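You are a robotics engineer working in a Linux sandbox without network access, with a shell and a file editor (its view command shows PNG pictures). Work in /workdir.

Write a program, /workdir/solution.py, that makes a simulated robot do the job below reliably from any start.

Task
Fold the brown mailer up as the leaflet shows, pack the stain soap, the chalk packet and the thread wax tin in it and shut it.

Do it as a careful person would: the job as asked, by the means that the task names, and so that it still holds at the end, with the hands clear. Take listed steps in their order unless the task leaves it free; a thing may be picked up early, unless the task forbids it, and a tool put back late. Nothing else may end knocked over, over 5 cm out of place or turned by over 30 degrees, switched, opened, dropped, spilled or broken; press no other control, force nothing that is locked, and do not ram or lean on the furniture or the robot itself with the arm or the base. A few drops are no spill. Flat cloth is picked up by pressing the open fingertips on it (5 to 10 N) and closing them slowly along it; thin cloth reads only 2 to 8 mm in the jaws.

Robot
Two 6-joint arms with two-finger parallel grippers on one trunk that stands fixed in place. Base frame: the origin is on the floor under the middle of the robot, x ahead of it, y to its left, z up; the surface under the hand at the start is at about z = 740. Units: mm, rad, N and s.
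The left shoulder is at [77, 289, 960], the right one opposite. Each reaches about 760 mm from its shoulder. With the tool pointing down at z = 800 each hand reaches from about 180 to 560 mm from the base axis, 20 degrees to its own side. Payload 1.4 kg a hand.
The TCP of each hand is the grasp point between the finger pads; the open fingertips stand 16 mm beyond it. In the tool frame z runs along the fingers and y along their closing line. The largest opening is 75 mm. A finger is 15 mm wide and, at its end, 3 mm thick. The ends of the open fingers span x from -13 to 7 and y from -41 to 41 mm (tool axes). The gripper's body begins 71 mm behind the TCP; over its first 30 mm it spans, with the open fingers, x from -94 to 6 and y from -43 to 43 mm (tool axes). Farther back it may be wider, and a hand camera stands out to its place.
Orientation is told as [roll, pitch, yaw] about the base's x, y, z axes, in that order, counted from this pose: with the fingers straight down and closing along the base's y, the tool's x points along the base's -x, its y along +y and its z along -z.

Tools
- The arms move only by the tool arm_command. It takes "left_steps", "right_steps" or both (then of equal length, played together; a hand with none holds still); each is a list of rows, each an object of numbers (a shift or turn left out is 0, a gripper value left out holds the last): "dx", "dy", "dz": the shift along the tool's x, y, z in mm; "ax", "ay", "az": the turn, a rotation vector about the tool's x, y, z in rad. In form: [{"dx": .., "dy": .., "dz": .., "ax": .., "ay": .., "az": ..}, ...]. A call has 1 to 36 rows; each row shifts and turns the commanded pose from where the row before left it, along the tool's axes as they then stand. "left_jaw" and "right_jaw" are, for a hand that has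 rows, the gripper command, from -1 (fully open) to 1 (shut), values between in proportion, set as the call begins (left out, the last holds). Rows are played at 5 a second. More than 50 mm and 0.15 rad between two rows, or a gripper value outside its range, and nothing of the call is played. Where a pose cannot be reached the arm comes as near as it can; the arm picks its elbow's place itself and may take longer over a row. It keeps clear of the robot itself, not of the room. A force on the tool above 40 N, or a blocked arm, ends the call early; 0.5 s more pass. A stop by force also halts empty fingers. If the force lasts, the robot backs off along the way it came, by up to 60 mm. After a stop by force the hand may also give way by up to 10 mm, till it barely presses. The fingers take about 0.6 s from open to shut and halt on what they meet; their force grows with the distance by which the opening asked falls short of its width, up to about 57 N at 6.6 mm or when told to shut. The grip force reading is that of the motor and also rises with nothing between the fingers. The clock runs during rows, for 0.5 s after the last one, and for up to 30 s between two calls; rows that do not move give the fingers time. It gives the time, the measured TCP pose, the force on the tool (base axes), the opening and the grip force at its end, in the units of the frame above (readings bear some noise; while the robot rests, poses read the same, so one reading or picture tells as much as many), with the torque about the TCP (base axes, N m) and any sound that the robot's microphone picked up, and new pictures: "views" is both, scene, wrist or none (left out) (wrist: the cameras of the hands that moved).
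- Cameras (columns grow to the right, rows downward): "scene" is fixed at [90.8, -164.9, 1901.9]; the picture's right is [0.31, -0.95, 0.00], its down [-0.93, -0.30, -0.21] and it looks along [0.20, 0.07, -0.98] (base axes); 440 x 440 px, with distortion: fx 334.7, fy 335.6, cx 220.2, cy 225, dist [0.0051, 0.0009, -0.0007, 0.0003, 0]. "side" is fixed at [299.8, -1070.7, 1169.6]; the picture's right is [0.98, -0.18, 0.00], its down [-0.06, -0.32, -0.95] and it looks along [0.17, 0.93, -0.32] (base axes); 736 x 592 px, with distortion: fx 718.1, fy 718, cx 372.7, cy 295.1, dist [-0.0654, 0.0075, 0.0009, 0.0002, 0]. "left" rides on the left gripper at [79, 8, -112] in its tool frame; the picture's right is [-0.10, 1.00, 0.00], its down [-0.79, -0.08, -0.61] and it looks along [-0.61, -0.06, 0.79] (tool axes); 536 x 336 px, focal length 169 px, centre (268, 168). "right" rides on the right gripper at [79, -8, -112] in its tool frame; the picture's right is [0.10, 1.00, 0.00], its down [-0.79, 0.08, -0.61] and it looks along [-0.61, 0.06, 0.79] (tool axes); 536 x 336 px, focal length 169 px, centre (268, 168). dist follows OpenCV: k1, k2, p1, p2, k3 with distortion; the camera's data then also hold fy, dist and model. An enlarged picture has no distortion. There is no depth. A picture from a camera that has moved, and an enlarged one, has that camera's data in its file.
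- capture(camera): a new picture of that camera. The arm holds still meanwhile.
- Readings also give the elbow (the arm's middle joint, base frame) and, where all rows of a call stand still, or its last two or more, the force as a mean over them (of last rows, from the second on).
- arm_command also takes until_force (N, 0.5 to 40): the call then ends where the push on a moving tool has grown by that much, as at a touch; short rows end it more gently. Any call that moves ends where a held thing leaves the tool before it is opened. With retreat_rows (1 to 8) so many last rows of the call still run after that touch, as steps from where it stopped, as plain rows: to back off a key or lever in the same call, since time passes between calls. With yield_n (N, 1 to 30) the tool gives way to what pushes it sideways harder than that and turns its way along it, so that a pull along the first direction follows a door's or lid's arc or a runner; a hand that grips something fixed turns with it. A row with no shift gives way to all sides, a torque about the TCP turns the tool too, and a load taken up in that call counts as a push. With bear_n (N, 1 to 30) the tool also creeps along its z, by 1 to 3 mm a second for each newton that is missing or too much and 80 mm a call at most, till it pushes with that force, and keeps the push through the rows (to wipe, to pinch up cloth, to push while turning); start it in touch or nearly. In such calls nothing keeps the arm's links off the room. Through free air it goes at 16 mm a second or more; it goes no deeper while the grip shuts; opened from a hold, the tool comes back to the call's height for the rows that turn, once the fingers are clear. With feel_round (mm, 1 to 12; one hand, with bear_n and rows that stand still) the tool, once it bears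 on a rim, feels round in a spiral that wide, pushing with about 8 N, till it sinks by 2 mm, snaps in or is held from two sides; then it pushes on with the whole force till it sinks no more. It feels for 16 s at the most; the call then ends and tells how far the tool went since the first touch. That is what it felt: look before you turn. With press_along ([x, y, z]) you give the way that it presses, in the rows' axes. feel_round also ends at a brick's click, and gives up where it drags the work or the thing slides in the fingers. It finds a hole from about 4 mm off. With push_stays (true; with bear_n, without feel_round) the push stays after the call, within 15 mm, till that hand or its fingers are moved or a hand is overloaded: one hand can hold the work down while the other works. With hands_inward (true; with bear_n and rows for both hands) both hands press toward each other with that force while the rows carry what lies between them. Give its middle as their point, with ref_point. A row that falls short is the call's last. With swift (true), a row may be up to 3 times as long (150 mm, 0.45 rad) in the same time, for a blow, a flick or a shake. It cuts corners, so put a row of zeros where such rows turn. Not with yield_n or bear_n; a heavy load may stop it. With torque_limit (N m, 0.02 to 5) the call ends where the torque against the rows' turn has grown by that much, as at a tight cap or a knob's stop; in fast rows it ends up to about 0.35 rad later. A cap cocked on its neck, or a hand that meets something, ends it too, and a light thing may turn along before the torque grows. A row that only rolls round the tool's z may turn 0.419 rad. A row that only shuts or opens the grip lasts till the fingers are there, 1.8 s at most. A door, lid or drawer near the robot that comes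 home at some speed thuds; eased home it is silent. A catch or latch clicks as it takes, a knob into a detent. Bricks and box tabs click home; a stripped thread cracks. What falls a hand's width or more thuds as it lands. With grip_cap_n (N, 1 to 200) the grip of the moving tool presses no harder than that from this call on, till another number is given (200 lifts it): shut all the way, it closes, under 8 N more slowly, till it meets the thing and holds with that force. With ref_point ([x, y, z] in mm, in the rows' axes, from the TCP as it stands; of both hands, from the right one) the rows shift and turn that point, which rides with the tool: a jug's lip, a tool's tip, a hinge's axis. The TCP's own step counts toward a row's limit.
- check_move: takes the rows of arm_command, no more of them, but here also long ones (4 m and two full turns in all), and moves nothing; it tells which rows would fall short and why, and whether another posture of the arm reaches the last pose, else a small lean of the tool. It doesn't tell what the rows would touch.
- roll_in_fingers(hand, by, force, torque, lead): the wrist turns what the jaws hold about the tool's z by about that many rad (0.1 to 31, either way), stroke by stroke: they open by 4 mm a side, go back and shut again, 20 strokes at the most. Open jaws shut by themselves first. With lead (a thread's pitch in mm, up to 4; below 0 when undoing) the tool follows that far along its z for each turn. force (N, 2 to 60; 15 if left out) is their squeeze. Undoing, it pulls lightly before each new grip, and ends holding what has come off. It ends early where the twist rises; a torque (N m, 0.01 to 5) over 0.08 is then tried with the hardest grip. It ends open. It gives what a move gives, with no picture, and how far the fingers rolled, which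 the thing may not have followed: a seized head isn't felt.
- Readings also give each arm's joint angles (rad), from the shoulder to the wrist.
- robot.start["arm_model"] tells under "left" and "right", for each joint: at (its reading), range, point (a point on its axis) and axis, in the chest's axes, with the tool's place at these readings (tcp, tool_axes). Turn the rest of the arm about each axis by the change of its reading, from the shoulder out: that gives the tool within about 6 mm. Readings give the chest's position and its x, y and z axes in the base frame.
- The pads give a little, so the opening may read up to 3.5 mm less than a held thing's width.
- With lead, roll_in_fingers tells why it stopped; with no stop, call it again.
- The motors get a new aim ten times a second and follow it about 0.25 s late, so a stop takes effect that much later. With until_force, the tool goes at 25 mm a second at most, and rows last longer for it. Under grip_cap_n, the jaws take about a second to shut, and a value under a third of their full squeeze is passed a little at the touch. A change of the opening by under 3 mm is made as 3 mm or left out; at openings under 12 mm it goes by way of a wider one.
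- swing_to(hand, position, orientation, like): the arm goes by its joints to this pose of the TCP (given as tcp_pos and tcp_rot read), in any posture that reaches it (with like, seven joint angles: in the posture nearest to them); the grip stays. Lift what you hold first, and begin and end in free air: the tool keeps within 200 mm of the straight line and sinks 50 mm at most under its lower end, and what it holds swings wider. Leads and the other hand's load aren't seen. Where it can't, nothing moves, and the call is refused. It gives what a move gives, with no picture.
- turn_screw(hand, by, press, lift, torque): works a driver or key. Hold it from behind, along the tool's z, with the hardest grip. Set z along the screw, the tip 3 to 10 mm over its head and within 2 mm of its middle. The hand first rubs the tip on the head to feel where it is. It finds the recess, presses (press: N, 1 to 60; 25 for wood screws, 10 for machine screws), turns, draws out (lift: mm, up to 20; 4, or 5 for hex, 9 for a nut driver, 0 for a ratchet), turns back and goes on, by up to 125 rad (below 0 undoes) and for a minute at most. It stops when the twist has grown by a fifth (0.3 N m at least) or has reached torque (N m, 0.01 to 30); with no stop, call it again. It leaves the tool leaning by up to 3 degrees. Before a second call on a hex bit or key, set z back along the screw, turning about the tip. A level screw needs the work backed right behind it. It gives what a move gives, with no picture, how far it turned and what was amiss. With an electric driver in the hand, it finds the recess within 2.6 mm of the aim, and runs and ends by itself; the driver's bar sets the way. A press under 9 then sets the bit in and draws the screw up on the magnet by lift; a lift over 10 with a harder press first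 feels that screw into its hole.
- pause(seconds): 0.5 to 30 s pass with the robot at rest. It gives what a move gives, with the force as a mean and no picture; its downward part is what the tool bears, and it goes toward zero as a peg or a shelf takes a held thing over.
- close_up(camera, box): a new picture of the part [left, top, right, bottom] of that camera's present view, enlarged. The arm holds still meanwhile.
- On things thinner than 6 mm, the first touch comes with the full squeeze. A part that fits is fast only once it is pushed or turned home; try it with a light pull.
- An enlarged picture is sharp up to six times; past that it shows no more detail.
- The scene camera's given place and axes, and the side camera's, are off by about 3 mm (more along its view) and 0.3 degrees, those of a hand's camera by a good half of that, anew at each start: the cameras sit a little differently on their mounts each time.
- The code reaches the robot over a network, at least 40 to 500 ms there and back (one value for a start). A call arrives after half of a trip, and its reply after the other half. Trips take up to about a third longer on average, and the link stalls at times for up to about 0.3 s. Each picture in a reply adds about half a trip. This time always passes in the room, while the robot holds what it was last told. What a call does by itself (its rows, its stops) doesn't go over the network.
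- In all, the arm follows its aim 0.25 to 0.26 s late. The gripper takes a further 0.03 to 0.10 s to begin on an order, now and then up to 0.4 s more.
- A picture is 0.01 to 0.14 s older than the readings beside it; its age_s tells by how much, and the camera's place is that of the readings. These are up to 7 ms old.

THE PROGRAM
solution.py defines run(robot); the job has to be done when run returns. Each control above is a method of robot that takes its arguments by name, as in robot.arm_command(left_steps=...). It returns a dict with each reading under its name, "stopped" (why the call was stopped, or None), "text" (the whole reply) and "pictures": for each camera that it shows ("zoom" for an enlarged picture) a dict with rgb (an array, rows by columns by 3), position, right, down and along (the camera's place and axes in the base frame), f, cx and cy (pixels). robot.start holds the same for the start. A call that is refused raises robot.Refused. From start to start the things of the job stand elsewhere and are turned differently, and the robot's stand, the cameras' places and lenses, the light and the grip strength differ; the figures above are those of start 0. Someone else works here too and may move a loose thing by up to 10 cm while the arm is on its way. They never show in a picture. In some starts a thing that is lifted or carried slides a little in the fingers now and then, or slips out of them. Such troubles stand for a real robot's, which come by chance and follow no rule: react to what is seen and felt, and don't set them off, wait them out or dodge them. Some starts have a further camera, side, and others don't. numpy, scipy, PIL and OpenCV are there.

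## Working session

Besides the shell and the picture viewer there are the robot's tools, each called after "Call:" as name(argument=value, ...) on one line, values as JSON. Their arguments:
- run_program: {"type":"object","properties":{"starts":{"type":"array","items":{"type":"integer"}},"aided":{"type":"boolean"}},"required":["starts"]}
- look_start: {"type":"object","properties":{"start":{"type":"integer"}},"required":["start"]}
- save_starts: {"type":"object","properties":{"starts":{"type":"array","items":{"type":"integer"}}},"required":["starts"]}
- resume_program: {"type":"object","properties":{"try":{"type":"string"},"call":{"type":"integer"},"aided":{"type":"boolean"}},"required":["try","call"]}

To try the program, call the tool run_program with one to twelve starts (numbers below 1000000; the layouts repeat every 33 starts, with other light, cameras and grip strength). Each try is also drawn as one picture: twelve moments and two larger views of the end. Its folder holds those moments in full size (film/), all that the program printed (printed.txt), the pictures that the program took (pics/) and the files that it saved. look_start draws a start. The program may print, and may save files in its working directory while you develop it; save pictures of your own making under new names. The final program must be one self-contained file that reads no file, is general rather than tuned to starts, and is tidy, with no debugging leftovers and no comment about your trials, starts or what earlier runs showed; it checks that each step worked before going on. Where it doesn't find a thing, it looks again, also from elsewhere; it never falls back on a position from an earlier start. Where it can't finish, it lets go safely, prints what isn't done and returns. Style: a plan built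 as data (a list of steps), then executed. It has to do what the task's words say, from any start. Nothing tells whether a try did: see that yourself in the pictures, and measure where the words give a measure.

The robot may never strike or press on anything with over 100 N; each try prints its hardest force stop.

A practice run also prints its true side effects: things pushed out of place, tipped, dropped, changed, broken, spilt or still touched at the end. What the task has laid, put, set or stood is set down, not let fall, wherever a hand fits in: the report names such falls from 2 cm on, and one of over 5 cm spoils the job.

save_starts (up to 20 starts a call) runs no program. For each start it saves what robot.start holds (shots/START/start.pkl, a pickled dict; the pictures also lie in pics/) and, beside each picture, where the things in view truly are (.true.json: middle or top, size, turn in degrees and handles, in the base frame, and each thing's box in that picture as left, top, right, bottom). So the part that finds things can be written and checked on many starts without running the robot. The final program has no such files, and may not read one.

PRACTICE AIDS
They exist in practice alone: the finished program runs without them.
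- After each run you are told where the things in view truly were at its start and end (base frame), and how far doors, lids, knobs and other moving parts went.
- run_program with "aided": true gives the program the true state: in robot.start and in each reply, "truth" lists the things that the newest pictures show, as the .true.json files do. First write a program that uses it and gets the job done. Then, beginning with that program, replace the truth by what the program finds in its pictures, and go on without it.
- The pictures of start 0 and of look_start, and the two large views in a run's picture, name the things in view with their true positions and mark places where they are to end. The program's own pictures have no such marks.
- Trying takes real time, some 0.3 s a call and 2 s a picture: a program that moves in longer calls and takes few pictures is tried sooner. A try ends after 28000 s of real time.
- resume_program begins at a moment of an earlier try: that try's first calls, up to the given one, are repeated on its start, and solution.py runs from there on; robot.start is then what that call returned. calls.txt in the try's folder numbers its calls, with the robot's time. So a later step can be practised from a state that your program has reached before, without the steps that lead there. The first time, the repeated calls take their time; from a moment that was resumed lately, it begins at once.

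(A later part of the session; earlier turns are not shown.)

Call:
run_program(starts=[32,111,112,113,114,115,139,141,143,149,151,197], aided=false)

```text
start 32: the program ran to its end; ended at 1341 s after 727 calls; force stops 0; side effects: none; picture: runs/145_start32/film.png
truly, at the start (base frame, mm): brown mailer middle [405.0, -53.0, 741.0], turned -170.0 degrees; stain soap middle [358.0, 343.0, 749.0], turned -96.0 degrees; brown mailer inside top [406.0, -57.0, 743.0], turned -170.0 degrees; chalk packet middle [477.0, 166.0, 748.0], turned -170.0 degrees; thread wax tin middle [448.0, -468.0, 748.0], turned -102.0 degrees; brown mailer right back ear middle [297.0, -168.0, 741.0], turned to 0.0 degrees (shut 90.0, open 0.0); brown mailer back wall middle [422.0, -147.0, 741.0], turned to -0.0 degrees (shut 90.0, open 0.0); brown mailer right lid wing middle [323.0, -261.0, 741.0], turned to 0.0 degrees (shut 90.0, open 0.0); brown mailer lid middle [439.0, -240.0, 741.0], turned to -0.0 degrees (shut 90.0, open 0.0); brown mailer right outer wall middle [270.0, -77.0, 741.0], turned to -0.0 degrees (shut 90.0, open 0.0); brown mailer right wall top middle [232.0, -84.0, 741.0], turned to -0.0 degrees (shut 90.0, open 0.0); brown mailer right inner wall middle [196.0, -90.0, 741.0], turned to -0.0 degrees (shut 90.0, open 0.0); brown mailer tuck flap middle [455.0, -330.0, 741.0], turned to -0.0 degrees (shut 90.0, open 0.0); brown mailer right front ear middle [263.0, 18.0, 741.0], turned to -0.0 degrees (shut 90.0, open 0.0); brown mailer front wall middle [389.0, 42.0, 741.0], turned to 0.0 degrees (shut 90.0, open 0.0); brown mailer left back ear middle [548.0, -123.0, 741.0], turned to 0.0 degrees (shut 90.0, open 0.0)
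truly, at the end (base frame, mm): brown mailer middle [373.0, 2.0, 741.0], turned -91.0 degrees; stain soap middle [377.0, 60.0, 752.0], turned 178.0 degrees; brown mailer inside top [377.0, 2.0, 743.0], turned -91.0 degrees; chalk packet middle [359.0, 4.0, 751.0], turned -180.0 degrees; thread wax tin middle [406.0, -52.0, 751.0], turned -80.0 degrees; brown mailer right wall top middle [372.0, -99.0, 811.0], turned to 84.4 degrees (shut 90.0, open 0.0); brown mailer left wall top middle [374.0, 102.0, 811.0], turned to 89.8 degrees (shut 90.0, open 0.0); brown mailer left front ear middle [340.0, 102.0, 775.0], turned to 89.5 degrees (shut 90.0, open 0.0); brown mailer right front ear middle [338.0, -98.0, 775.0], turned to 89.5 degrees (shut 90.0, open 0.0); brown mailer right outer wall middle [372.0, -102.0, 776.0], turned to 89.6 degrees (shut 90.0, open 0.0); brown mailer left outer wall middle [374.0, 105.0, 776.0], turned to 89.6 degrees (shut 90.0, open 0.0); brown mailer right lid wing middle [373.0, -90.0, 782.0], turned to 90.3 degrees (shut 90.0, open 0.0); brown mailer left lid wing middle [376.0, 93.0, 782.0], turned to 90.6 degrees (shut 90.0, open 0.0); brown mailer right inner wall middle [372.0, -95.0, 777.0], turned to 95.0 degrees (shut 90.0, open 0.0); brown mailer left inner wall middle [374.0, 98.0, 777.0], turned to 89.6 degrees (shut 90.0, open 0.0); brown mailer right back ear middle [405.0, -99.0, 774.0], turned to 89.6 degrees (shut 90.0, open 0.0)
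truly, parts that move: brown mailer right back ear turns from 90 (shut) to 0 (open) degrees: 0 at the start, -25 to 155.1 on the way, 89.6 at the end; brown mailer back wall turns from 90 (shut) to 0 (open) degrees: -0 at the start, -0.1 to 146.6 on the way, 90.7 at the end; brown mailer right lid wing turns from 90 (shut) to 0 (open) degrees: 0 at the start, 0 to 168.4 on the way, 90.3 at the end; brown mailer lid turns from 90 (shut) to 0 (open) degrees: -0 at the start, -11.7 to 91.5 on the way, 91.5 at the end; brown mailer right outer wall turns from 90 (shut) to 0 (open) degrees: -0 at the start, -0.1 to 90.8 on the way, 89.6 at the end; brown mailer right wall top turns from 90 (shut) to 0 (open) degrees: -0 at the start, -0.4 to 85.3 on the way, 84.4 at the end; brown mailer right inner wall turns from 90 (shut) to 0 (open) degrees: -0 at the start, -0 to 112.9 on the way, 95 at the end; brown mailer tuck flap turns from 90 (shut) to 0 (open) degrees: -0 at the start, -0 to 125.6 on the way, 88.2 at the end
Trouble at 'fold the right ears in': the right front ear stands at 74 degrees.
The mailer is folded, packed and shut.

start 111: the program ran to its end; ended at 1461 s after 730 calls; force stops 0; side effects: none; picture: runs/145_start111/film.png
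truly, at the start (base frame, mm): brown mailer middle [311.0, -117.0, 741.0], turned -88.0 degrees; stain soap middle [429.0, 141.0, 749.0], turned 67.0 degrees; brown mailer inside top [315.0, -116.0, 743.0], turned -88.0 degrees; chalk packet middle [594.0, 304.0, 748.0], turned -32.0 degrees; thread wax tin middle [523.0, -338.0, 748.0], turned -7.0 degrees; brown mailer front wall middle [216.0, -121.0, 741.0], turned to 0.0 degrees (shut 90.0, open 0.0); brown mailer right outer wall middle [317.0, -255.0, 741.0], turned to 0.0 degrees (shut 90.0, open 0.0); brown mailer back wall middle [407.0, -113.0, 741.0], turned to -0.0 degrees (shut 90.0, open 0.0); brown mailer right front ear middle [222.0, -248.0, 741.0], turned to -0.0 degrees (shut 90.0, open 0.0); brown mailer right wall top middle [319.0, -292.0, 741.0], turned to 0.0 degrees (shut 90.0, open 0.0); brown mailer right back ear middle [411.0, -240.0, 741.0], turned to 0.0 degrees (shut 90.0, open 0.0); brown mailer left outer wall middle [306.0, 21.0, 741.0], turned to 0.0 degrees (shut 90.0, open 0.0); brown mailer left front ear middle [211.0, 7.0, 741.0], turned to -0.0 degrees (shut 90.0, open 0.0); brown mailer left back ear middle [401.0, 15.0, 741.0], turned to 0.0 degrees (shut 90.0, open 0.0); brown mailer right inner wall middle [320.0, -330.0, 741.0], turned to 0.0 degrees (shut 90.0, open 0.0); brown mailer left wall top middle [304.0, 59.0, 741.0], turned to 0.0 degrees (shut 90.0, open 0.0)
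truly, at the end (base frame, mm): brown mailer middle [376.0, 4.0, 741.0], turned -87.0 degrees; stain soap middle [373.0, 63.0, 752.0], turned -180.0 degrees; brown mailer inside top [380.0, 4.0, 743.0], turned -87.0 degrees; chalk packet middle [355.0, 4.0, 751.0], turned 3.0 degrees; thread wax tin middle [406.0, -50.0, 751.0], turned -1.0 degrees; brown mailer left wall top middle [371.0, 104.0, 810.0], turned to 90.5 degrees (shut 90.0, open 0.0); brown mailer right wall top middle [381.0, -96.0, 811.0], turned to 89.1 degrees (shut 90.0, open 0.0); brown mailer left front ear middle [337.0, 102.0, 775.0], turned to 89.8 degrees (shut 90.0, open 0.0); brown mailer right front ear middle [347.0, -98.0, 775.0], turned to 89.5 degrees (shut 90.0, open 0.0); brown mailer left outer wall middle [371.0, 107.0, 776.0], turned to 89.6 degrees (shut 90.0, open 0.0); brown mailer left lid wing middle [373.0, 95.0, 782.0], turned to 91.7 degrees (shut 90.0, open 0.0); brown mailer left inner wall middle [371.0, 100.0, 776.0], turned to 88.9 degrees (shut 90.0, open 0.0); brown mailer right outer wall middle [382.0, -100.0, 776.0], turned to 89.6 degrees (shut 90.0, open 0.0); brown mailer right lid wing middle [382.0, -88.0, 782.0], turned to 90.7 degrees (shut 90.0, open 0.0); brown mailer right inner wall middle [381.0, -92.0, 777.0], turned to 90.3 degrees (shut 90.0, open 0.0); brown mailer left back ear middle [404.0, 105.0, 774.0], turned to 90.0 degrees (shut 90.0, open 0.0)
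truly, parts that move: brown mailer front wall turns from 90 (shut) to 0 (open) degrees: 0 at the start, -1.7 to 142.2 on the way, 89.3 at the end; brown mailer right outer wall turns from 90 (shut) to 0 (open) degrees: 0 at the start, -0.1 to 91 on the way, 89.6 at the end; brown mailer back wall turns from 90 (shut) to 0 (open) degrees: -0 at the start, -0.1 to 146.2 on the way, 91 at the end; brown mailer right front ear turns from 90 (shut) to 0 (open) degrees: -0 at the start, -15.1 to 153.9 on the way, 89.5 at the end; brown mailer right wall top turns from 90 (shut) to 0 (open) degrees: 0 at the start, -0.6 to 93.9 on the way, 89.1 at the end; brown mailer right back ear turns from 90 (shut) to 0 (open) degrees: 0 at the start, -23.9 to 163.7 on the way, 89.6 at the end; brown mailer left outer wall turns from 90 (shut) to 0 (open) degrees: 0 at the start, -0.1 to 90.4 on the way, 89.6 at the end; brown mailer left front ear turns from 90 (shut) to 0 (open) degrees: -0 at the start, -15.1 to 154.2 on the way, 89.8 at the end
Trouble at 'fold the right ears in': the right front ear stands at 69 degrees.
Trouble at 'fold the left ears in': the left front ear stands at 74 degrees.
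The mailer is folded, packed and shut.

start 112: the program ran to its end; ended at 1306 s after 692 calls; force stops 0; side effects: none; picture: runs/145_start112/film.png
truly, at the start (base frame, mm): brown mailer middle [575.0, 57.0, 741.0], turned 74.0 degrees; stain soap middle [492.0, 430.0, 749.0], turned -114.0 degrees; brown mailer inside top [571.0, 59.0, 743.0], turned 74.0 degrees; chalk packet middle [411.0, 336.0, 748.0], turned 73.0 degrees; thread wax tin middle [502.0, -341.0, 748.0], turned -134.0 degrees; brown mailer left lid wing middle [359.0, -3.0, 741.0], turned to 0.0 degrees (shut 90.0, open 0.0); brown mailer left back ear middle [448.0, -39.0, 741.0], turned to 0.0 degrees (shut 90.0, open 0.0); brown mailer tuck flap middle [305.0, 136.0, 741.0], turned to -0.0 degrees (shut 90.0, open 0.0); brown mailer right lid wing middle [424.0, 224.0, 741.0], turned to 0.0 degrees (shut 90.0, open 0.0); brown mailer left inner wall middle [515.0, -147.0, 741.0], turned to 0.0 degrees (shut 90.0, open 0.0); brown mailer left wall top middle [526.0, -111.0, 741.0], turned to 0.0 degrees (shut 90.0, open 0.0); brown mailer lid middle [392.0, 110.0, 741.0], turned to -0.0 degrees (shut 90.0, open 0.0); brown mailer left outer wall middle [536.0, -75.0, 741.0], turned to 0.0 degrees (shut 90.0, open 0.0); brown mailer back wall middle [482.0, 84.0, 741.0], turned to -0.0 degrees (shut 90.0, open 0.0); brown mailer right back ear middle [519.0, 206.0, 741.0], turned to 0.0 degrees (shut 90.0, open 0.0); brown mailer left front ear middle [630.0, -91.0, 741.0], turned to -0.0 degrees (shut 90.0, open 0.0)
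truly, at the end (base frame, mm): brown mailer middle [377.0, 5.0, 741.0], turned -91.0 degrees; stain soap middle [384.0, 59.0, 752.0], turned 178.0 degrees; brown mailer inside top [381.0, 5.0, 743.0], turned -91.0 degrees; chalk packet middle [365.0, 3.0, 751.0], turned 88.0 degrees; thread wax tin middle [409.0, -49.0, 751.0], turned -130.0 degrees; brown mailer left wall top middle [378.0, 106.0, 811.0], turned to 89.9 degrees (shut 90.0, open 0.0); brown mailer right wall top middle [376.0, -95.0, 811.0], turned to 87.8 degrees (shut 90.0, open 0.0); brown mailer left front ear middle [344.0, 106.0, 775.0], turned to 89.5 degrees (shut 90.0, open 0.0); brown mailer left outer wall middle [378.0, 109.0, 776.0], turned to 89.6 degrees (shut 90.0, open 0.0); brown mailer left lid wing middle [379.0, 97.0, 782.0], turned to 90.8 degrees (shut 90.0, open 0.0); brown mailer left inner wall middle [378.0, 102.0, 777.0], turned to 89.5 degrees (shut 90.0, open 0.0); brown mailer right front ear middle [342.0, -94.0, 775.0], turned to 89.5 degrees (shut 90.0, open 0.0); brown mailer right outer wall middle [376.0, -98.0, 776.0], turned to 89.6 degrees (shut 90.0, open 0.0); brown mailer right lid wing middle [378.0, -87.0, 782.0], turned to 89.9 degrees (shut 90.0, open 0.0); brown mailer left back ear middle [412.0, 105.0, 774.0], turned to 89.6 degrees (shut 90.0, open 0.0); brown mailer right inner wall middle [376.0, -91.0, 777.0], turned to 91.6 degrees (shut 90.0, open 0.0)
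truly, parts that move: brown mailer left lid wing turns from 90 (shut) to 0 (open) degrees: 0 at the start, 0 to 169.4 on the way, 90.8 at the end; brown mailer left back ear turns from 90 (shut) to 0 (open) degrees: 0 at the start, -15.9 to 158.7 on the way, 89.6 at the end; brown mailer tuck flap turns from 90 (shut) to 0 (open) degrees: -0 at the start, -0.1 to 120.5 on the way, 88.1 at the end; brown mailer right lid wing turns from 90 (shut) to 0 (open) degrees: 0 at the start, 0 to 168 on the way, 89.9 at the end; brown mailer left inner wall turns from 90 (shut) to 0 (open) degrees: 0 at the start, -0.1 to 109.6 on the way, 89.5 at the end; brown mailer left wall top turns from 90 (shut) to 0 (open) degrees: 0 at the start, -0.1 to 98.4 on the way, 89.9 at the end; brown mailer lid turns from 90 (shut) to 0 (open) degrees: -0 at the start, -11.3 to 91.5 on the way, 91.5 at the end; brown mailer left outer wall turns from 90 (shut) to 0 (open) degrees: 0 at the start, -0.1 to 90.4 on the way, 89.6 at the end
Trouble at 'fold the left ears in': the left front ear stands at 73 degrees.
The mailer is folded, packed and shut.

start 113: the program ran to its end; ended at 1319 s after 755 calls; force stops 0; side effects: none; picture: runs/145_start113/film.png
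truly, at the start (base frame, mm): brown mailer middle [464.0, -52.0, 741.0], turned 4.0 degrees; stain soap middle [251.0, 278.0, 749.0], turned -108.0 degrees; brown mailer inside top [464.0, -48.0, 743.0], turned 4.0 degrees; chalk packet middle [346.0, 364.0, 748.0], turned -63.0 degrees; thread wax tin middle [315.0, -324.0, 748.0], turned 17.0 degrees; brown mailer left lid wing middle [334.0, 131.0, 741.0], turned to 0.0 degrees (shut 90.0, open 0.0); brown mailer tuck flap middle [446.0, 229.0, 741.0], turned to -0.0 degrees (shut 90.0, open 0.0); brown mailer lid middle [452.0, 138.0, 741.0], turned to -0.0 degrees (shut 90.0, open 0.0); brown mailer left front ear middle [343.0, -154.0, 741.0], turned to -0.0 degrees (shut 90.0, open 0.0); brown mailer left wall top middle [288.0, -63.0, 741.0], turned to 0.0 degrees (shut 90.0, open 0.0); brown mailer left outer wall middle [326.0, -60.0, 741.0], turned to 0.0 degrees (shut 90.0, open 0.0); brown mailer left inner wall middle [251.0, -65.0, 741.0], turned to 0.0 degrees (shut 90.0, open 0.0); brown mailer left back ear middle [331.0, 35.0, 741.0], turned to 0.0 degrees (shut 90.0, open 0.0); brown mailer back wall middle [458.0, 44.0, 741.0], turned to -0.0 degrees (shut 90.0, open 0.0); brown mailer right lid wing middle [570.0, 146.0, 741.0], turned to 0.0 degrees (shut 90.0, open 0.0); brown mailer front wall middle [470.0, -147.0, 741.0], turned to 0.0 degrees (shut 90.0, open 0.0)
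truly, at the end (base frame, mm): brown mailer middle [380.0, 1.0, 741.0], turned -89.0 degrees; stain soap middle [381.0, 57.0, 752.0], turned 179.0 degrees; brown mailer inside top [384.0, 1.0, 743.0], turned -89.0 degrees; chalk packet middle [362.0, 1.0, 751.0], turned -179.0 degrees; thread wax tin middle [410.0, -53.0, 751.0], turned 80.0 degrees; brown mailer left wall top middle [379.0, 101.0, 811.0], turned to 90.0 degrees (shut 90.0, open 0.0); brown mailer right wall top middle [381.0, -100.0, 811.0], turned to 89.4 degrees (shut 90.0, open 0.0); brown mailer left front ear middle [344.0, 100.0, 775.0], turned to 89.8 degrees (shut 90.0, open 0.0); brown mailer right front ear middle [347.0, -100.0, 775.0], turned to 89.5 degrees (shut 90.0, open 0.0); brown mailer left outer wall middle [379.0, 104.0, 776.0], turned to 89.6 degrees (shut 90.0, open 0.0); brown mailer left lid wing middle [380.0, 92.0, 782.0], turned to 90.3 degrees (shut 90.0, open 0.0); brown mailer left inner wall middle [379.0, 97.0, 777.0], turned to 89.4 degrees (shut 90.0, open 0.0); brown mailer right outer wall middle [381.0, -103.0, 776.0], turned to 89.6 degrees (shut 90.0, open 0.0); brown mailer right lid wing middle [382.0, -90.0, 782.0], turned to 92.2 degrees (shut 90.0, open 0.0); brown mailer right inner wall middle [381.0, -96.0, 777.0], turned to 90.0 degrees (shut 90.0, open 0.0); brown mailer left back ear middle [412.0, 101.0, 774.0], turned to 89.9 degrees (shut 90.0, open 0.0)
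truly, parts that move: brown mailer left lid wing turns from 90 (shut) to 0 (open) degrees: 0 at the start, 0 to 168.8 on the way, 90.3 at the end; brown mailer tuck flap turns from 90 (shut) to 0 (open) degrees: -0 at the start, -0.7 to 121 on the way, 88.2 at the end; brown mailer lid turns from 90 (shut) to 0 (open) degrees: -0 at the start, -11.1 to 91.4 on the way, 91.4 at the end; brown mailer left front ear turns from 90 (shut) to 0 (open) degrees: -0 at the start, -18 to 154.6 on the way, 89.8 at the end; brown mailer left wall top turns from 90 (shut) to 0 (open) degrees: 0 at the start, 0 to 99 on the way, 90 at the end; brown mailer left outer wall turns from 90 (shut) to 0 (open) degrees: 0 at the start, -0.1 to 90.4 on the way, 89.6 at the end; brown mailer left inner wall turns from 90 (shut) to 0 (open) degrees: 0 at the start, -0.1 to 110.2 on the way, 89.4 at the end; brown mailer left back ear turns from 90 (shut) to 0 (open) degrees: 0 at the start, -23.3 to 158.2 on the way, 89.9 at the end
Trouble at 'clear the table round the blank': the stain soap is not between the fingers.
Trouble at 'fold the right ears in': the right front ear stands at 76 degrees.
Trouble at 'fold the left ears in': the left front ear stands at 74 degrees.
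The mailer is folded, packed and shut.

start 114: the program ran to its end; ended at 1219 s after 695 calls; force stops 0; side effects: none; picture: runs/145_start114/film.png
truly, at the start (base frame, mm): brown mailer middle [542.0, -129.0, 741.0], turned 70.0 degrees; stain soap middle [411.0, 228.0, 749.0], turned -74.0 degrees; brown mailer inside top [538.0, -128.0, 743.0], turned 70.0 degrees; chalk packet middle [438.0, 368.0, 748.0], turned 98.0 degrees; thread wax tin middle [419.0, -490.0, 748.0], turned 159.0 degrees; brown mailer tuck flap middle [277.0, -33.0, 741.0], turned to -0.0 degrees (shut 90.0, open 0.0); brown mailer left lid wing middle [322.0, -175.0, 741.0], turned to 0.0 degrees (shut 90.0, open 0.0); brown mailer right lid wing middle [403.0, 47.0, 741.0], turned to 0.0 degrees (shut 90.0, open 0.0); brown mailer lid middle [363.0, -64.0, 741.0], turned to -0.0 degrees (shut 90.0, open 0.0); brown mailer left back ear middle [409.0, -217.0, 741.0], turned to 0.0 degrees (shut 90.0, open 0.0); brown mailer back wall middle [451.0, -96.0, 741.0], turned to -0.0 degrees (shut 90.0, open 0.0); brown mailer right back ear middle [496.0, 23.0, 741.0], turned to 0.0 degrees (shut 90.0, open 0.0); brown mailer left outer wall middle [494.0, -259.0, 741.0], turned to 0.0 degrees (shut 90.0, open 0.0); brown mailer left wall top middle [481.0, -295.0, 741.0], turned to 0.0 degrees (shut 90.0, open 0.0); brown mailer left inner wall middle [469.0, -330.0, 741.0], turned to 0.0 degrees (shut 90.0, open 0.0); brown mailer right outer wall middle [589.0, 0.0, 741.0], turned to 0.0 degrees (shut 90.0, open 0.0)
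truly, at the end (base frame, mm): brown mailer middle [381.0, 0.0, 741.0], turned -90.0 degrees; stain soap middle [383.0, 61.0, 752.0], turned -4.0 degrees; brown mailer inside top [385.0, 0.0, 743.0], turned -90.0 degrees; chalk packet middle [362.0, 0.0, 751.0], turned 90.0 degrees; thread wax tin middle [406.0, -52.0, 751.0], turned -172.0 degrees; brown mailer left wall top middle [381.0, 100.0, 811.0], turned to 89.7 degrees (shut 90.0, open 0.0); brown mailer right wall top middle [382.0, -100.0, 811.0], turned to 89.9 degrees (shut 90.0, open 0.0); brown mailer left front ear middle [347.0, 100.0, 775.0], turned to 89.6 degrees (shut 90.0, open 0.0); brown mailer right front ear middle [348.0, -100.0, 775.0], turned to 89.5 degrees (shut 90.0, open 0.0); brown mailer left outer wall middle [381.0, 104.0, 776.0], turned to 89.6 degrees (shut 90.0, open 0.0); brown mailer left lid wing middle [382.0, 92.0, 782.0], turned to 89.9 degrees (shut 90.0, open 0.0); brown mailer right outer wall middle [382.0, -103.0, 776.0], turned to 89.6 degrees (shut 90.0, open 0.0); brown mailer right lid wing middle [383.0, -92.0, 782.0], turned to 89.9 degrees (shut 90.0, open 0.0); brown mailer left inner wall middle [381.0, 97.0, 777.0], turned to 89.7 degrees (shut 90.0, open 0.0); brown mailer right inner wall middle [382.0, -96.0, 777.0], turned to 89.5 degrees (shut 90.0, open 0.0); brown mailer left back ear middle [414.0, 101.0, 774.0], turned to 89.6 degrees (shut 90.0, open 0.0)
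truly, parts that move: brown mailer tuck flap turns from 90 (shut) to 0 (open) degrees: -0 at the start, -0.3 to 119.2 on the way, 88.2 at the end; brown mailer left lid wing turns from 90 (shut) to 0 (open) degrees: 0 at the start, 0 to 168.2 on the way, 89.9 at the end; brown mailer right lid wing turns from 90 (shut) to 0 (open) degrees: 0 at the start, 0 to 168.7 on the way, 89.9 at the end; brown mailer lid turns from 90 (shut) to 0 (open) degrees: -0 at the start, -11.2 to 91.4 on the way, 91.4 at the end; brown mailer left back ear turns from 90 (shut) to 0 (open) degrees: 0 at the start, -17.1 to 159.6 on the way, 89.6 at the end; brown mailer back wall turns from 90 (shut) to 0 (open) degrees: -0 at the start, -0 to 143.7 on the way, 90.8 at the end; brown mailer right back ear turns from 90 (shut) to 0 (open) degrees: 0 at the start, -17.1 to 155.2 on the way, 89.6 at the end; brown mailer left outer wall turns from 90 (shut) to 0 (open) degrees: 0 at the start, -0.1 to 90.4 on the way, 89.6 at the end
Trouble at 'fold the left ears in': the left front ear stands at 70 degrees.
The mailer is folded, packed and shut.

start 115: the program ran to its end; ended at 1569 s after 874 calls; force stops 0; side effects: none; picture: runs/145_start115/film.png
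truly, at the start (base frame, mm): brown mailer middle [400.0, 20.0, 741.0], turned -94.0 degrees; stain soap middle [265.0, 259.0, 749.0], turned 139.0 degrees; brown mailer inside top [404.0, 19.0, 743.0], turned -94.0 degrees; chalk packet middle [455.0, 340.0, 748.0], turned -10.0 degrees; thread wax tin middle [433.0, -374.0, 748.0], turned -42.0 degrees; brown mailer left front ear middle [315.0, 154.0, 741.0], turned to -0.0 degrees (shut 90.0, open 0.0); brown mailer left outer wall middle [410.0, 157.0, 741.0], turned to 0.0 degrees (shut 90.0, open 0.0); brown mailer left wall top middle [413.0, 195.0, 741.0], turned to 0.0 degrees (shut 90.0, open 0.0); brown mailer left inner wall middle [416.0, 232.0, 741.0], turned to 0.0 degrees (shut 90.0, open 0.0); brown mailer left back ear middle [504.0, 140.0, 741.0], turned to 0.0 degrees (shut 90.0, open 0.0); brown mailer front wall middle [304.0, 27.0, 741.0], turned to 0.0 degrees (shut 90.0, open 0.0); brown mailer right front ear middle [296.0, -100.0, 741.0], turned to -0.0 degrees (shut 90.0, open 0.0); brown mailer back wall middle [496.0, 12.0, 741.0], turned to -0.0 degrees (shut 90.0, open 0.0); brown mailer right outer wall middle [389.0, -118.0, 741.0], turned to 0.0 degrees (shut 90.0, open 0.0); brown mailer right wall top middle [387.0, -156.0, 741.0], turned to 0.0 degrees (shut 90.0, open 0.0); brown mailer right inner wall middle [384.0, -193.0, 741.0], turned to 0.0 degrees (shut 90.0, open 0.0)
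truly, at the end (base frame, mm): brown mailer middle [388.0, -11.0, 741.0], turned -89.0 degrees; stain soap middle [387.0, 47.0, 752.0], turned 180.0 degrees; brown mailer inside top [392.0, -11.0, 743.0], turned -89.0 degrees; chalk packet middle [376.0, -7.0, 751.0], turned 11.0 degrees; thread wax tin middle [422.0, -65.0, 751.0], turned -31.0 degrees; brown mailer right wall top middle [389.0, -111.0, 811.0], turned to 88.5 degrees (shut 90.0, open 0.0); brown mailer left wall top middle [386.0, 89.0, 811.0], turned to 88.3 degrees (shut 90.0, open 0.0); brown mailer right front ear middle [355.0, -112.0, 775.0], turned to 89.5 degrees (shut 90.0, open 0.0); brown mailer left front ear middle [352.0, 89.0, 775.0], turned to 89.5 degrees (shut 90.0, open 0.0); brown mailer right outer wall middle [389.0, -115.0, 776.0], turned to 89.6 degrees (shut 90.0, open 0.0); brown mailer right lid wing middle [390.0, -103.0, 782.0], turned to 90.0 degrees (shut 90.0, open 0.0); brown mailer right inner wall middle [389.0, -107.0, 777.0], turned to 90.9 degrees (shut 90.0, open 0.0); brown mailer left outer wall middle [386.0, 92.0, 776.0], turned to 89.6 degrees (shut 90.0, open 0.0); brown mailer left lid wing middle [387.0, 81.0, 782.0], turned to 90.6 degrees (shut 90.0, open 0.0); brown mailer left inner wall middle [386.0, 85.0, 777.0], turned to 91.1 degrees (shut 90.0, open 0.0); brown mailer right back ear middle [423.0, -111.0, 774.0], turned to 89.6 degrees (shut 90.0, open 0.0)
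truly, parts that move: brown mailer left front ear turns from 90 (shut) to 0 (open) degrees: -0 at the start, -13.2 to 152 on the way, 89.5 at the end; brown mailer left outer wall turns from 90 (shut) to 0 (open) degrees: 0 at the start, -10.9 to 90.4 on the way, 89.6 at the end; brown mailer left wall top turns from 90 (shut) to 0 (open) degrees: 0 at the start, 0 to 99.4 on the way, 88.3 at the end; brown mailer left inner wall turns from 90 (shut) to 0 (open) degrees: 0 at the start, -0.2 to 110.4 on the way, 91.1 at the end; brown mailer left back ear turns from 90 (shut) to 0 (open) degrees: 0 at the start, -23.8 to 162.2 on the way, 89.6 at the end; brown mailer front wall turns from 90 (shut) to 0 (open) degrees: 0 at the start, -2.2 to 141.3 on the way, 89.5 at the end; brown mailer right front ear turns from 90 (shut) to 0 (open) degrees: -0 at the start, -13.2 to 151.8 on the way, 89.5 at the end; brown mailer back wall turns from 90 (shut) to 0 (open) degrees: -0 at the start, -0.1 to 146.2 on the way, 90.8 at the end
Trouble at 'fold the right ears in': the right front ear stands at 72 degrees.
Trouble at 'roll the right side wall in': the right side wall's tabs have not clicked home.
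Trouble at 'roll the left side wall in': the left side wall does not fold shut.
The mailer is folded, packed and shut.

start 139: the program ran to its end; ended at 1272 s after 743 calls; force stops 0; side effects: none; picture: runs/145_start139/film.png
truly, at the start (base frame, mm): brown mailer middle [486.0, 77.0, 741.0], turned -136.0 degrees; stain soap middle [474.0, 332.0, 749.0], turned 1.0 degrees; brown mailer inside top [489.0, 74.0, 743.0], turned -136.0 degrees; chalk packet middle [742.0, 310.0, 748.0], turned 130.0 degrees; thread wax tin middle [441.0, -304.0, 748.0], turned -101.0 degrees; brown mailer right inner wall middle [332.0, -71.0, 741.0], turned to 0.0 degrees (shut 90.0, open 0.0); brown mailer right wall top middle [359.0, -45.0, 741.0], turned to 0.0 degrees (shut 90.0, open 0.0); brown mailer right outer wall middle [387.0, -19.0, 741.0], turned to 0.0 degrees (shut 90.0, open 0.0); brown mailer right back ear middle [460.0, -80.0, 741.0], turned to 0.0 degrees (shut 90.0, open 0.0); brown mailer right front ear middle [329.0, 57.0, 741.0], turned to -0.0 degrees (shut 90.0, open 0.0); brown mailer right lid wing middle [533.0, -143.0, 741.0], turned to 0.0 degrees (shut 90.0, open 0.0); brown mailer back wall middle [553.0, 7.0, 741.0], turned to -0.0 degrees (shut 90.0, open 0.0); brown mailer front wall middle [420.0, 146.0, 741.0], turned to 0.0 degrees (shut 90.0, open 0.0); brown mailer lid middle [618.0, -61.0, 741.0], turned to -0.0 degrees (shut 90.0, open 0.0); brown mailer tuck flap middle [681.0, -126.0, 741.0], turned to -0.0 degrees (shut 90.0, open 0.0); brown mailer left outer wall middle [586.0, 172.0, 741.0], turned to 0.0 degrees (shut 90.0, open 0.0)
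truly, at the end (base frame, mm): brown mailer middle [381.0, -14.0, 741.0], turned -90.0 degrees; stain soap middle [383.0, 44.0, 752.0], turned -2.0 degrees; brown mailer inside top [385.0, -14.0, 743.0], turned -90.0 degrees; chalk packet middle [363.0, -16.0, 751.0], turned 90.0 degrees; thread wax tin middle [409.0, -68.0, 751.0], turned -102.0 degrees; brown mailer right wall top middle [381.0, -114.0, 811.0], turned to 89.3 degrees (shut 90.0, open 0.0); brown mailer left wall top middle [381.0, 86.0, 811.0], turned to 90.3 degrees (shut 90.0, open 0.0); brown mailer right front ear middle [346.0, -114.0, 775.0], turned to 89.5 degrees (shut 90.0, open 0.0); brown mailer left front ear middle [347.0, 86.0, 775.0], turned to 89.5 degrees (shut 90.0, open 0.0); brown mailer right outer wall middle [381.0, -117.0, 776.0], turned to 89.6 degrees (shut 90.0, open 0.0); brown mailer right lid wing middle [382.0, -106.0, 782.0], turned to 89.7 degrees (shut 90.0, open 0.0); brown mailer right inner wall middle [381.0, -110.0, 777.0], turned to 90.1 degrees (shut 90.0, open 0.0); brown mailer left outer wall middle [381.0, 90.0, 776.0], turned to 89.6 degrees (shut 90.0, open 0.0); brown mailer left lid wing middle [382.0, 78.0, 782.0], turned to 90.6 degrees (shut 90.0, open 0.0); brown mailer left inner wall middle [381.0, 83.0, 776.0], turned to 89.1 degrees (shut 90.0, open 0.0); brown mailer right back ear middle [414.0, -114.0, 774.0], turned to 89.6 degrees (shut 90.0, open 0.0)
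truly, parts that move: brown mailer right inner wall turns from 90 (shut) to 0 (open) degrees: 0 at the start, 0 to 118.5 on the way, 90.1 at the end; brown mailer right wall top turns from 90 (shut) to 0 (open) degrees: 0 at the start, -0.5 to 91.2 on the way, 89.3 at the end; brown mailer right outer wall turns from 90 (shut) to 0 (open) degrees: 0 at the start, -0.1 to 90.6 on the way, 89.6 at the end; brown mailer right back ear turns from 90 (shut) to 0 (open) degrees: 0 at the start, -23.8 to 162 on the way, 89.6 at the end; brown mailer right front ear turns from 90 (shut) to 0 (open) degrees: -0 at the start, -14.4 to 154.1 on the way, 89.5 at the end; brown mailer right lid wing turns from 90 (shut) to 0 (open) degrees: 0 at the start, 0 to 168.2 on the way, 89.7 at the end; brown mailer back wall turns from 90 (shut) to 0 (open) degrees: -0 at the start, -0.1 to 146.2 on the way, 90.7 at the end; brown mailer front wall turns from 90 (shut) to 0 (open) degrees: 0 at the start, -1.8 to 142 on the way, 89.5 at the end
Trouble at 'fold the right ears in': the right front ear stands at 78 degrees.
The mailer is folded, packed and shut.

start 141: the program ran to its end; ended at 1237 s after 713 calls; force stops 0; side effects: none; picture: runs/145_start141/film.png
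truly, at the start (base frame, mm): brown mailer middle [463.0, -65.0, 741.0], turned 36.0 degrees; stain soap middle [492.0, 253.0, 749.0], turned 1.0 degrees; brown mailer inside top [460.0, -62.0, 743.0], turned 36.0 degrees; chalk packet middle [386.0, 314.0, 748.0], turned -15.0 degrees; thread wax tin middle [598.0, -419.0, 748.0], turned 142.0 degrees; brown mailer left outer wall middle [351.0, -146.0, 741.0], turned to 0.0 degrees (shut 90.0, open 0.0); brown mailer left wall top middle [321.0, -169.0, 741.0], turned to 0.0 degrees (shut 90.0, open 0.0); brown mailer left back ear middle [304.0, -64.0, 741.0], turned to 0.0 degrees (shut 90.0, open 0.0); brown mailer left inner wall middle [290.0, -190.0, 741.0], turned to 0.0 degrees (shut 90.0, open 0.0); brown mailer left front ear middle [415.0, -217.0, 741.0], turned to -0.0 degrees (shut 90.0, open 0.0); brown mailer left lid wing middle [255.0, 20.0, 741.0], turned to 0.0 degrees (shut 90.0, open 0.0); brown mailer back wall middle [406.0, 13.0, 741.0], turned to -0.0 degrees (shut 90.0, open 0.0); brown mailer tuck flap middle [297.0, 162.0, 741.0], turned to -0.0 degrees (shut 90.0, open 0.0); brown mailer lid middle [351.0, 89.0, 741.0], turned to -0.0 degrees (shut 90.0, open 0.0); brown mailer front wall middle [519.0, -143.0, 741.0], turned to 0.0 degrees (shut 90.0, open 0.0); brown mailer right lid wing middle [446.0, 159.0, 741.0], turned to 0.0 degrees (shut 90.0, open 0.0)
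truly, at the end (base frame, mm): brown mailer middle [371.0, 20.0, 741.0], turned -92.0 degrees; stain soap middle [377.0, 77.0, 752.0], turned -4.0 degrees; brown mailer inside top [375.0, 19.0, 743.0], turned -92.0 degrees; chalk packet middle [358.0, 20.0, 751.0], turned -2.0 degrees; thread wax tin middle [393.0, -34.0, 751.0], turned 152.0 degrees; brown mailer left wall top middle [374.0, 120.0, 811.0], turned to 89.9 degrees (shut 90.0, open 0.0); brown mailer right wall top middle [368.0, -81.0, 811.0], turned to 87.9 degrees (shut 90.0, open 0.0); brown mailer left front ear middle [340.0, 121.0, 775.0], turned to 89.5 degrees (shut 90.0, open 0.0); brown mailer left outer wall middle [374.0, 123.0, 776.0], turned to 89.6 degrees (shut 90.0, open 0.0); brown mailer left lid wing middle [375.0, 111.0, 782.0], turned to 90.9 degrees (shut 90.0, open 0.0); brown mailer left inner wall middle [374.0, 116.0, 777.0], turned to 89.5 degrees (shut 90.0, open 0.0); brown mailer right front ear middle [334.0, -79.0, 775.0], turned to 89.5 degrees (shut 90.0, open 0.0); brown mailer right outer wall middle [368.0, -84.0, 776.0], turned to 89.6 degrees (shut 90.0, open 0.0); brown mailer right lid wing middle [369.0, -73.0, 782.0], turned to 89.9 degrees (shut 90.0, open 0.0); brown mailer left back ear middle [408.0, 119.0, 774.0], turned to 89.6 degrees (shut 90.0, open 0.0); brown mailer right inner wall middle [368.0, -77.0, 777.0], turned to 91.5 degrees (shut 90.0, open 0.0)
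truly, parts that move: brown mailer left outer wall turns from 90 (shut) to 0 (open) degrees: 0 at the start, -0.1 to 90.4 on the way, 89.6 at the end; brown mailer left wall top turns from 90 (shut) to 0 (open) degrees: 0 at the start, 0 to 98.6 on the way, 89.9 at the end; brown mailer left back ear turns from 90 (shut) to 0 (open) degrees: 0 at the start, -20.2 to 155.6 on the way, 89.6 at the end; brown mailer left inner wall turns from 90 (shut) to 0 (open) degrees: 0 at the start, -0.1 to 110.8 on the way, 89.5 at the end; brown mailer left front ear turns from 90 (shut) to 0 (open) degrees: -0 at the start, -9.2 to 152.8 on the way, 89.5 at the end; brown mailer left lid wing turns from 90 (shut) to 0 (open) degrees: 0 at the start, 0 to 169.7 on the way, 90.9 at the end; brown mailer back wall turns from 90 (shut) to 0 (open) degrees: -0 at the start, -0.1 to 144.9 on the way, 90.8 at the end; brown mailer tuck flap turns from 90 (shut) to 0 (open) degrees: -0 at the start, -0.1 to 122.3 on the way, 88.3 at the end
Trouble at 'fold the left ears in': the left front ear stands at 74 degrees.
The mailer is folded, packed and shut.

start 143: the program ran to its end; ended at 1231 s after 691 calls; force stops 0; side effects: none; picture: runs/145_start143/film.png
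truly, at the start (base frame, mm): brown mailer middle [386.0, 27.0, 741.0], turned -90.0 degrees; stain soap middle [674.0, 365.0, 749.0], turned -121.0 degrees; brown mailer inside top [390.0, 27.0, 743.0], turned -90.0 degrees; chalk packet middle [663.0, 255.0, 748.0], turned 104.0 degrees; thread wax tin middle [617.0, -275.0, 748.0], turned -91.0 degrees; brown mailer right front ear middle [291.0, -100.0, 741.0], turned to -0.0 degrees (shut 90.0, open 0.0); brown mailer right outer wall middle [385.0, -111.0, 741.0], turned to 0.0 degrees (shut 90.0, open 0.0); brown mailer right wall top middle [385.0, -149.0, 741.0], turned to 0.0 degrees (shut 90.0, open 0.0); brown mailer right inner wall middle [385.0, -186.0, 741.0], turned to 0.0 degrees (shut 90.0, open 0.0); brown mailer front wall middle [290.0, 27.0, 741.0], turned to 0.0 degrees (shut 90.0, open 0.0); brown mailer right back ear middle [480.0, -101.0, 741.0], turned to 0.0 degrees (shut 90.0, open 0.0); brown mailer back wall middle [482.0, 27.0, 741.0], turned to -0.0 degrees (shut 90.0, open 0.0); brown mailer right lid wing middle [576.0, -92.0, 741.0], turned to 0.0 degrees (shut 90.0, open 0.0); brown mailer left front ear middle [292.0, 155.0, 741.0], turned to -0.0 degrees (shut 90.0, open 0.0); brown mailer left outer wall middle [386.0, 165.0, 741.0], turned to 0.0 degrees (shut 90.0, open 0.0); brown mailer lid middle [576.0, 26.0, 741.0], turned to -0.0 degrees (shut 90.0, open 0.0)
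truly, at the end (base frame, mm): brown mailer middle [382.0, -4.0, 741.0], turned -88.0 degrees; stain soap middle [386.0, 55.0, 752.0], turned 177.0 degrees; brown mailer inside top [386.0, -4.0, 743.0], turned -88.0 degrees; chalk packet middle [363.0, -6.0, 751.0], turned 91.0 degrees; thread wax tin middle [409.0, -60.0, 751.0], turned -92.0 degrees; brown mailer right wall top middle [385.0, -105.0, 810.0], turned to 90.5 degrees (shut 90.0, open 0.0); brown mailer left wall top middle [379.0, 96.0, 810.0], turned to 91.7 degrees (shut 90.0, open 0.0); brown mailer right front ear middle [351.0, -105.0, 775.0], turned to 89.5 degrees (shut 90.0, open 0.0); brown mailer right outer wall middle [385.0, -108.0, 776.0], turned to 89.6 degrees (shut 90.0, open 0.0); brown mailer left front ear middle [345.0, 95.0, 775.0], turned to 89.6 degrees (shut 90.0, open 0.0); brown mailer right lid wing middle [386.0, -96.0, 782.0], turned to 91.1 degrees (shut 90.0, open 0.0); brown mailer right inner wall middle [385.0, -101.0, 776.0], turned to 88.9 degrees (shut 90.0, open 0.0); brown mailer left outer wall middle [379.0, 99.0, 776.0], turned to 89.6 degrees (shut 90.0, open 0.0); brown mailer left lid wing middle [380.0, 88.0, 782.0], turned to 90.3 degrees (shut 90.0, open 0.0); brown mailer left inner wall middle [379.0, 92.0, 776.0], turned to 87.7 degrees (shut 90.0, open 0.0); brown mailer right back ear middle [418.0, -103.0, 774.0], turned to 89.6 degrees (shut 90.0, open 0.0)
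truly, parts that move: brown mailer right front ear turns from 90 (shut) to 0 (open) degrees: -0 at the start, -13.7 to 151.2 on the way, 89.5 at the end; brown mailer right outer wall turns from 90 (shut) to 0 (open) degrees: 0 at the start, -0.1 to 90.4 on the way, 89.6 at the end; brown mailer right wall top turns from 90 (shut) to 0 (open) degrees: 0 at the start, -0.4 to 92.3 on the way, 90.5 at the end; brown mailer right inner wall turns from 90 (shut) to 0 (open) degrees: 0 at the start, 0 to 114.5 on the way, 88.9 at the end; brown mailer front wall turns from 90 (shut) to 0 (open) degrees: 0 at the start, 0 to 141.6 on the way, 89.4 at the end; brown mailer right back ear turns from 90 (shut) to 0 (open) degrees: 0 at the start, -20.7 to 156.1 on the way, 89.6 at the end; brown mailer back wall turns from 90 (shut) to 0 (open) degrees: -0 at the start, -0 to 145.1 on the way, 90.9 at the end; brown mailer right lid wing turns from 90 (shut) to 0 (open) degrees: 0 at the start, 0 to 168.7 on the way, 91.1 at the end
Trouble at 'fold the right ears in': the right front ear stands at 69 degrees.
The mailer is folded, packed and shut.

start 149: the program ran to its end; ended at 1457 s after 872 calls; force stops 0; side effects: none; picture: runs/145_start149/film.png
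truly, at the start (base frame, mm): brown mailer middle [551.0, 210.0, 741.0], turned 65.0 degrees; stain soap middle [641.0, 537.0, 749.0], turned -88.0 degrees; brown mailer inside top [547.0, 211.0, 743.0], turned 65.0 degrees; chalk packet middle [556.0, 517.0, 748.0], turned 42.0 degrees; thread wax tin middle [687.0, -256.0, 748.0], turned 53.0 degrees; brown mailer left lid wing middle [328.0, 182.0, 741.0], turned to 0.0 degrees (shut 90.0, open 0.0); brown mailer left back ear middle [412.0, 133.0, 741.0], turned to 0.0 degrees (shut 90.0, open 0.0); brown mailer left inner wall middle [462.0, 16.0, 741.0], turned to 0.0 degrees (shut 90.0, open 0.0); brown mailer left wall top middle [478.0, 50.0, 741.0], turned to 0.0 degrees (shut 90.0, open 0.0); brown mailer left outer wall middle [493.0, 84.0, 741.0], turned to 0.0 degrees (shut 90.0, open 0.0); brown mailer tuck flap middle [295.0, 327.0, 741.0], turned to -0.0 degrees (shut 90.0, open 0.0); brown mailer right lid wing middle [427.0, 397.0, 741.0], turned to 0.0 degrees (shut 90.0, open 0.0); brown mailer lid middle [378.0, 289.0, 741.0], turned to -0.0 degrees (shut 90.0, open 0.0); brown mailer back wall middle [464.0, 250.0, 741.0], turned to -0.0 degrees (shut 90.0, open 0.0); brown mailer left front ear middle [584.0, 54.0, 741.0], turned to -0.0 degrees (shut 90.0, open 0.0); brown mailer right back ear middle [518.0, 365.0, 741.0], turned to 0.0 degrees (shut 90.0, open 0.0)
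truly, at the end (base frame, mm): brown mailer middle [434.0, 0.0, 741.0], turned -73.0 degrees; stain soap middle [405.0, 51.0, 752.0], turned -166.0 degrees; brown mailer inside top [438.0, 1.0, 743.0], turned -73.0 degrees; chalk packet middle [405.0, -11.0, 751.0], turned 17.0 degrees; thread wax tin middle [462.0, -52.0, 751.0], turned 64.0 degrees; brown mailer left wall top middle [404.0, 95.0, 810.0], turned to 90.8 degrees (shut 90.0, open 0.0); brown mailer left lid wing middle [407.0, 88.0, 791.0], turned to 89.7 degrees (shut 90.0, open 0.0); brown mailer left front ear middle [371.0, 85.0, 775.0], turned to 89.5 degrees (shut 90.0, open 0.0); brown mailer left outer wall middle [403.0, 98.0, 776.0], turned to 89.6 degrees (shut 90.0, open 0.0); brown mailer right wall top middle [464.0, -96.0, 811.0], turned to 89.1 degrees (shut 90.0, open 0.0); brown mailer left inner wall middle [405.0, 92.0, 776.0], turned to 88.6 degrees (shut 90.0, open 0.0); brown mailer right front ear middle [432.0, -106.0, 775.0], turned to 89.5 degrees (shut 90.0, open 0.0); brown mailer left back ear middle [437.0, 105.0, 775.0], turned to 89.5 degrees (shut 90.0, open 0.0); brown mailer right lid wing middle [462.0, -88.0, 791.0], turned to 90.7 degrees (shut 90.0, open 0.0); brown mailer tuck flap middle [379.0, -18.0, 792.0], turned to 93.4 degrees (shut 90.0, open 0.0); brown mailer right outer wall middle [465.0, -99.0, 776.0], turned to 89.6 degrees (shut 90.0, open 0.0)
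truly, parts that move: brown mailer left lid wing turns from 90 (shut) to 0 (open) degrees: 0 at the start, 0 to 168.5 on the way, 89.7 at the end; brown mailer left back ear turns from 90 (shut) to 0 (open) degrees: 0 at the start, -26.7 to 154.1 on the way, 89.5 at the end; brown mailer left inner wall turns from 90 (shut) to 0 (open) degrees: 0 at the start, -0.1 to 110 on the way, 88.6 at the end; brown mailer left wall top turns from 90 (shut) to 0 (open) degrees: 0 at the start, 0 to 98.6 on the way, 90.8 at the end; brown mailer left outer wall turns from 90 (shut) to 0 (open) degrees: 0 at the start, -0.1 to 90.4 on the way, 89.6 at the end; brown mailer tuck flap turns from 90 (shut) to 0 (open) degrees: -0 at the start, -0.8 to 102.3 on the way, 93.4 at the end; brown mailer right lid wing turns from 90 (shut) to 0 (open) degrees: 0 at the start, 0 to 168.9 on the way, 90.7 at the end; brown mailer lid turns from 90 (shut) to 0 (open) degrees: -0 at the start, -9 to 89.8 on the way, 85.4 at the end
Trouble at 'fold the tuck and shut the lid': the lid stands at 54 degrees and the tuck stands at 46 degrees.
Trouble at 'fold the tuck and shut the lid': the lid stands at 55 degrees and the tuck stands at 50 degrees.
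Trouble at 'fold the tuck and shut the lid': the lid stands at 56 degrees and the tuck stands at 50 degrees.
Trouble at 'fold the tuck and shut the lid': the lid stands at 85 degrees.
Trouble at 'fold the tuck and shut the lid': the lid stands at 85 degrees.
Trouble at 'fold the tuck and shut the lid': the lid stands at 85 degrees.
Not done: fold the tuck and shut the lid

start 151: the program ran to its end; ended at 1322 s after 689 calls; force stops 0; side effects: none; picture: runs/145_start151/film.png
truly, at the start (base frame, mm): brown mailer middle [335.0, 25.0, 741.0], turned -99.0 degrees; stain soap middle [568.0, 381.0, 749.0], turned 24.0 degrees; brown mailer inside top [339.0, 24.0, 743.0], turned -99.0 degrees; chalk packet middle [430.0, 423.0, 748.0], turned 159.0 degrees; thread wax tin middle [271.0, -393.0, 748.0], turned 34.0 degrees; brown mailer right front ear middle [222.0, -87.0, 741.0], turned to -0.0 degrees (shut 90.0, open 0.0); brown mailer front wall middle [240.0, 39.0, 741.0], turned to 0.0 degrees (shut 90.0, open 0.0); brown mailer right outer wall middle [314.0, -111.0, 741.0], turned to 0.0 degrees (shut 90.0, open 0.0); brown mailer right wall top middle [308.0, -149.0, 741.0], turned to 0.0 degrees (shut 90.0, open 0.0); brown mailer right inner wall middle [303.0, -186.0, 741.0], turned to 0.0 degrees (shut 90.0, open 0.0); brown mailer right back ear middle [409.0, -115.0, 741.0], turned to 0.0 degrees (shut 90.0, open 0.0); brown mailer back wall middle [430.0, 11.0, 741.0], turned to -0.0 degrees (shut 90.0, open 0.0); brown mailer left front ear middle [260.0, 165.0, 741.0], turned to -0.0 degrees (shut 90.0, open 0.0); brown mailer left outer wall middle [355.0, 162.0, 741.0], turned to 0.0 degrees (shut 90.0,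 open 0.0); brown mailer left back ear middle [447.0, 137.0, 741.0], turned to 0.0 degrees (shut 90.0, open 0.0); brown mailer left wall top middle [361.0, 199.0, 741.0], turned to 0.0 degrees (shut 90.0, open 0.0)
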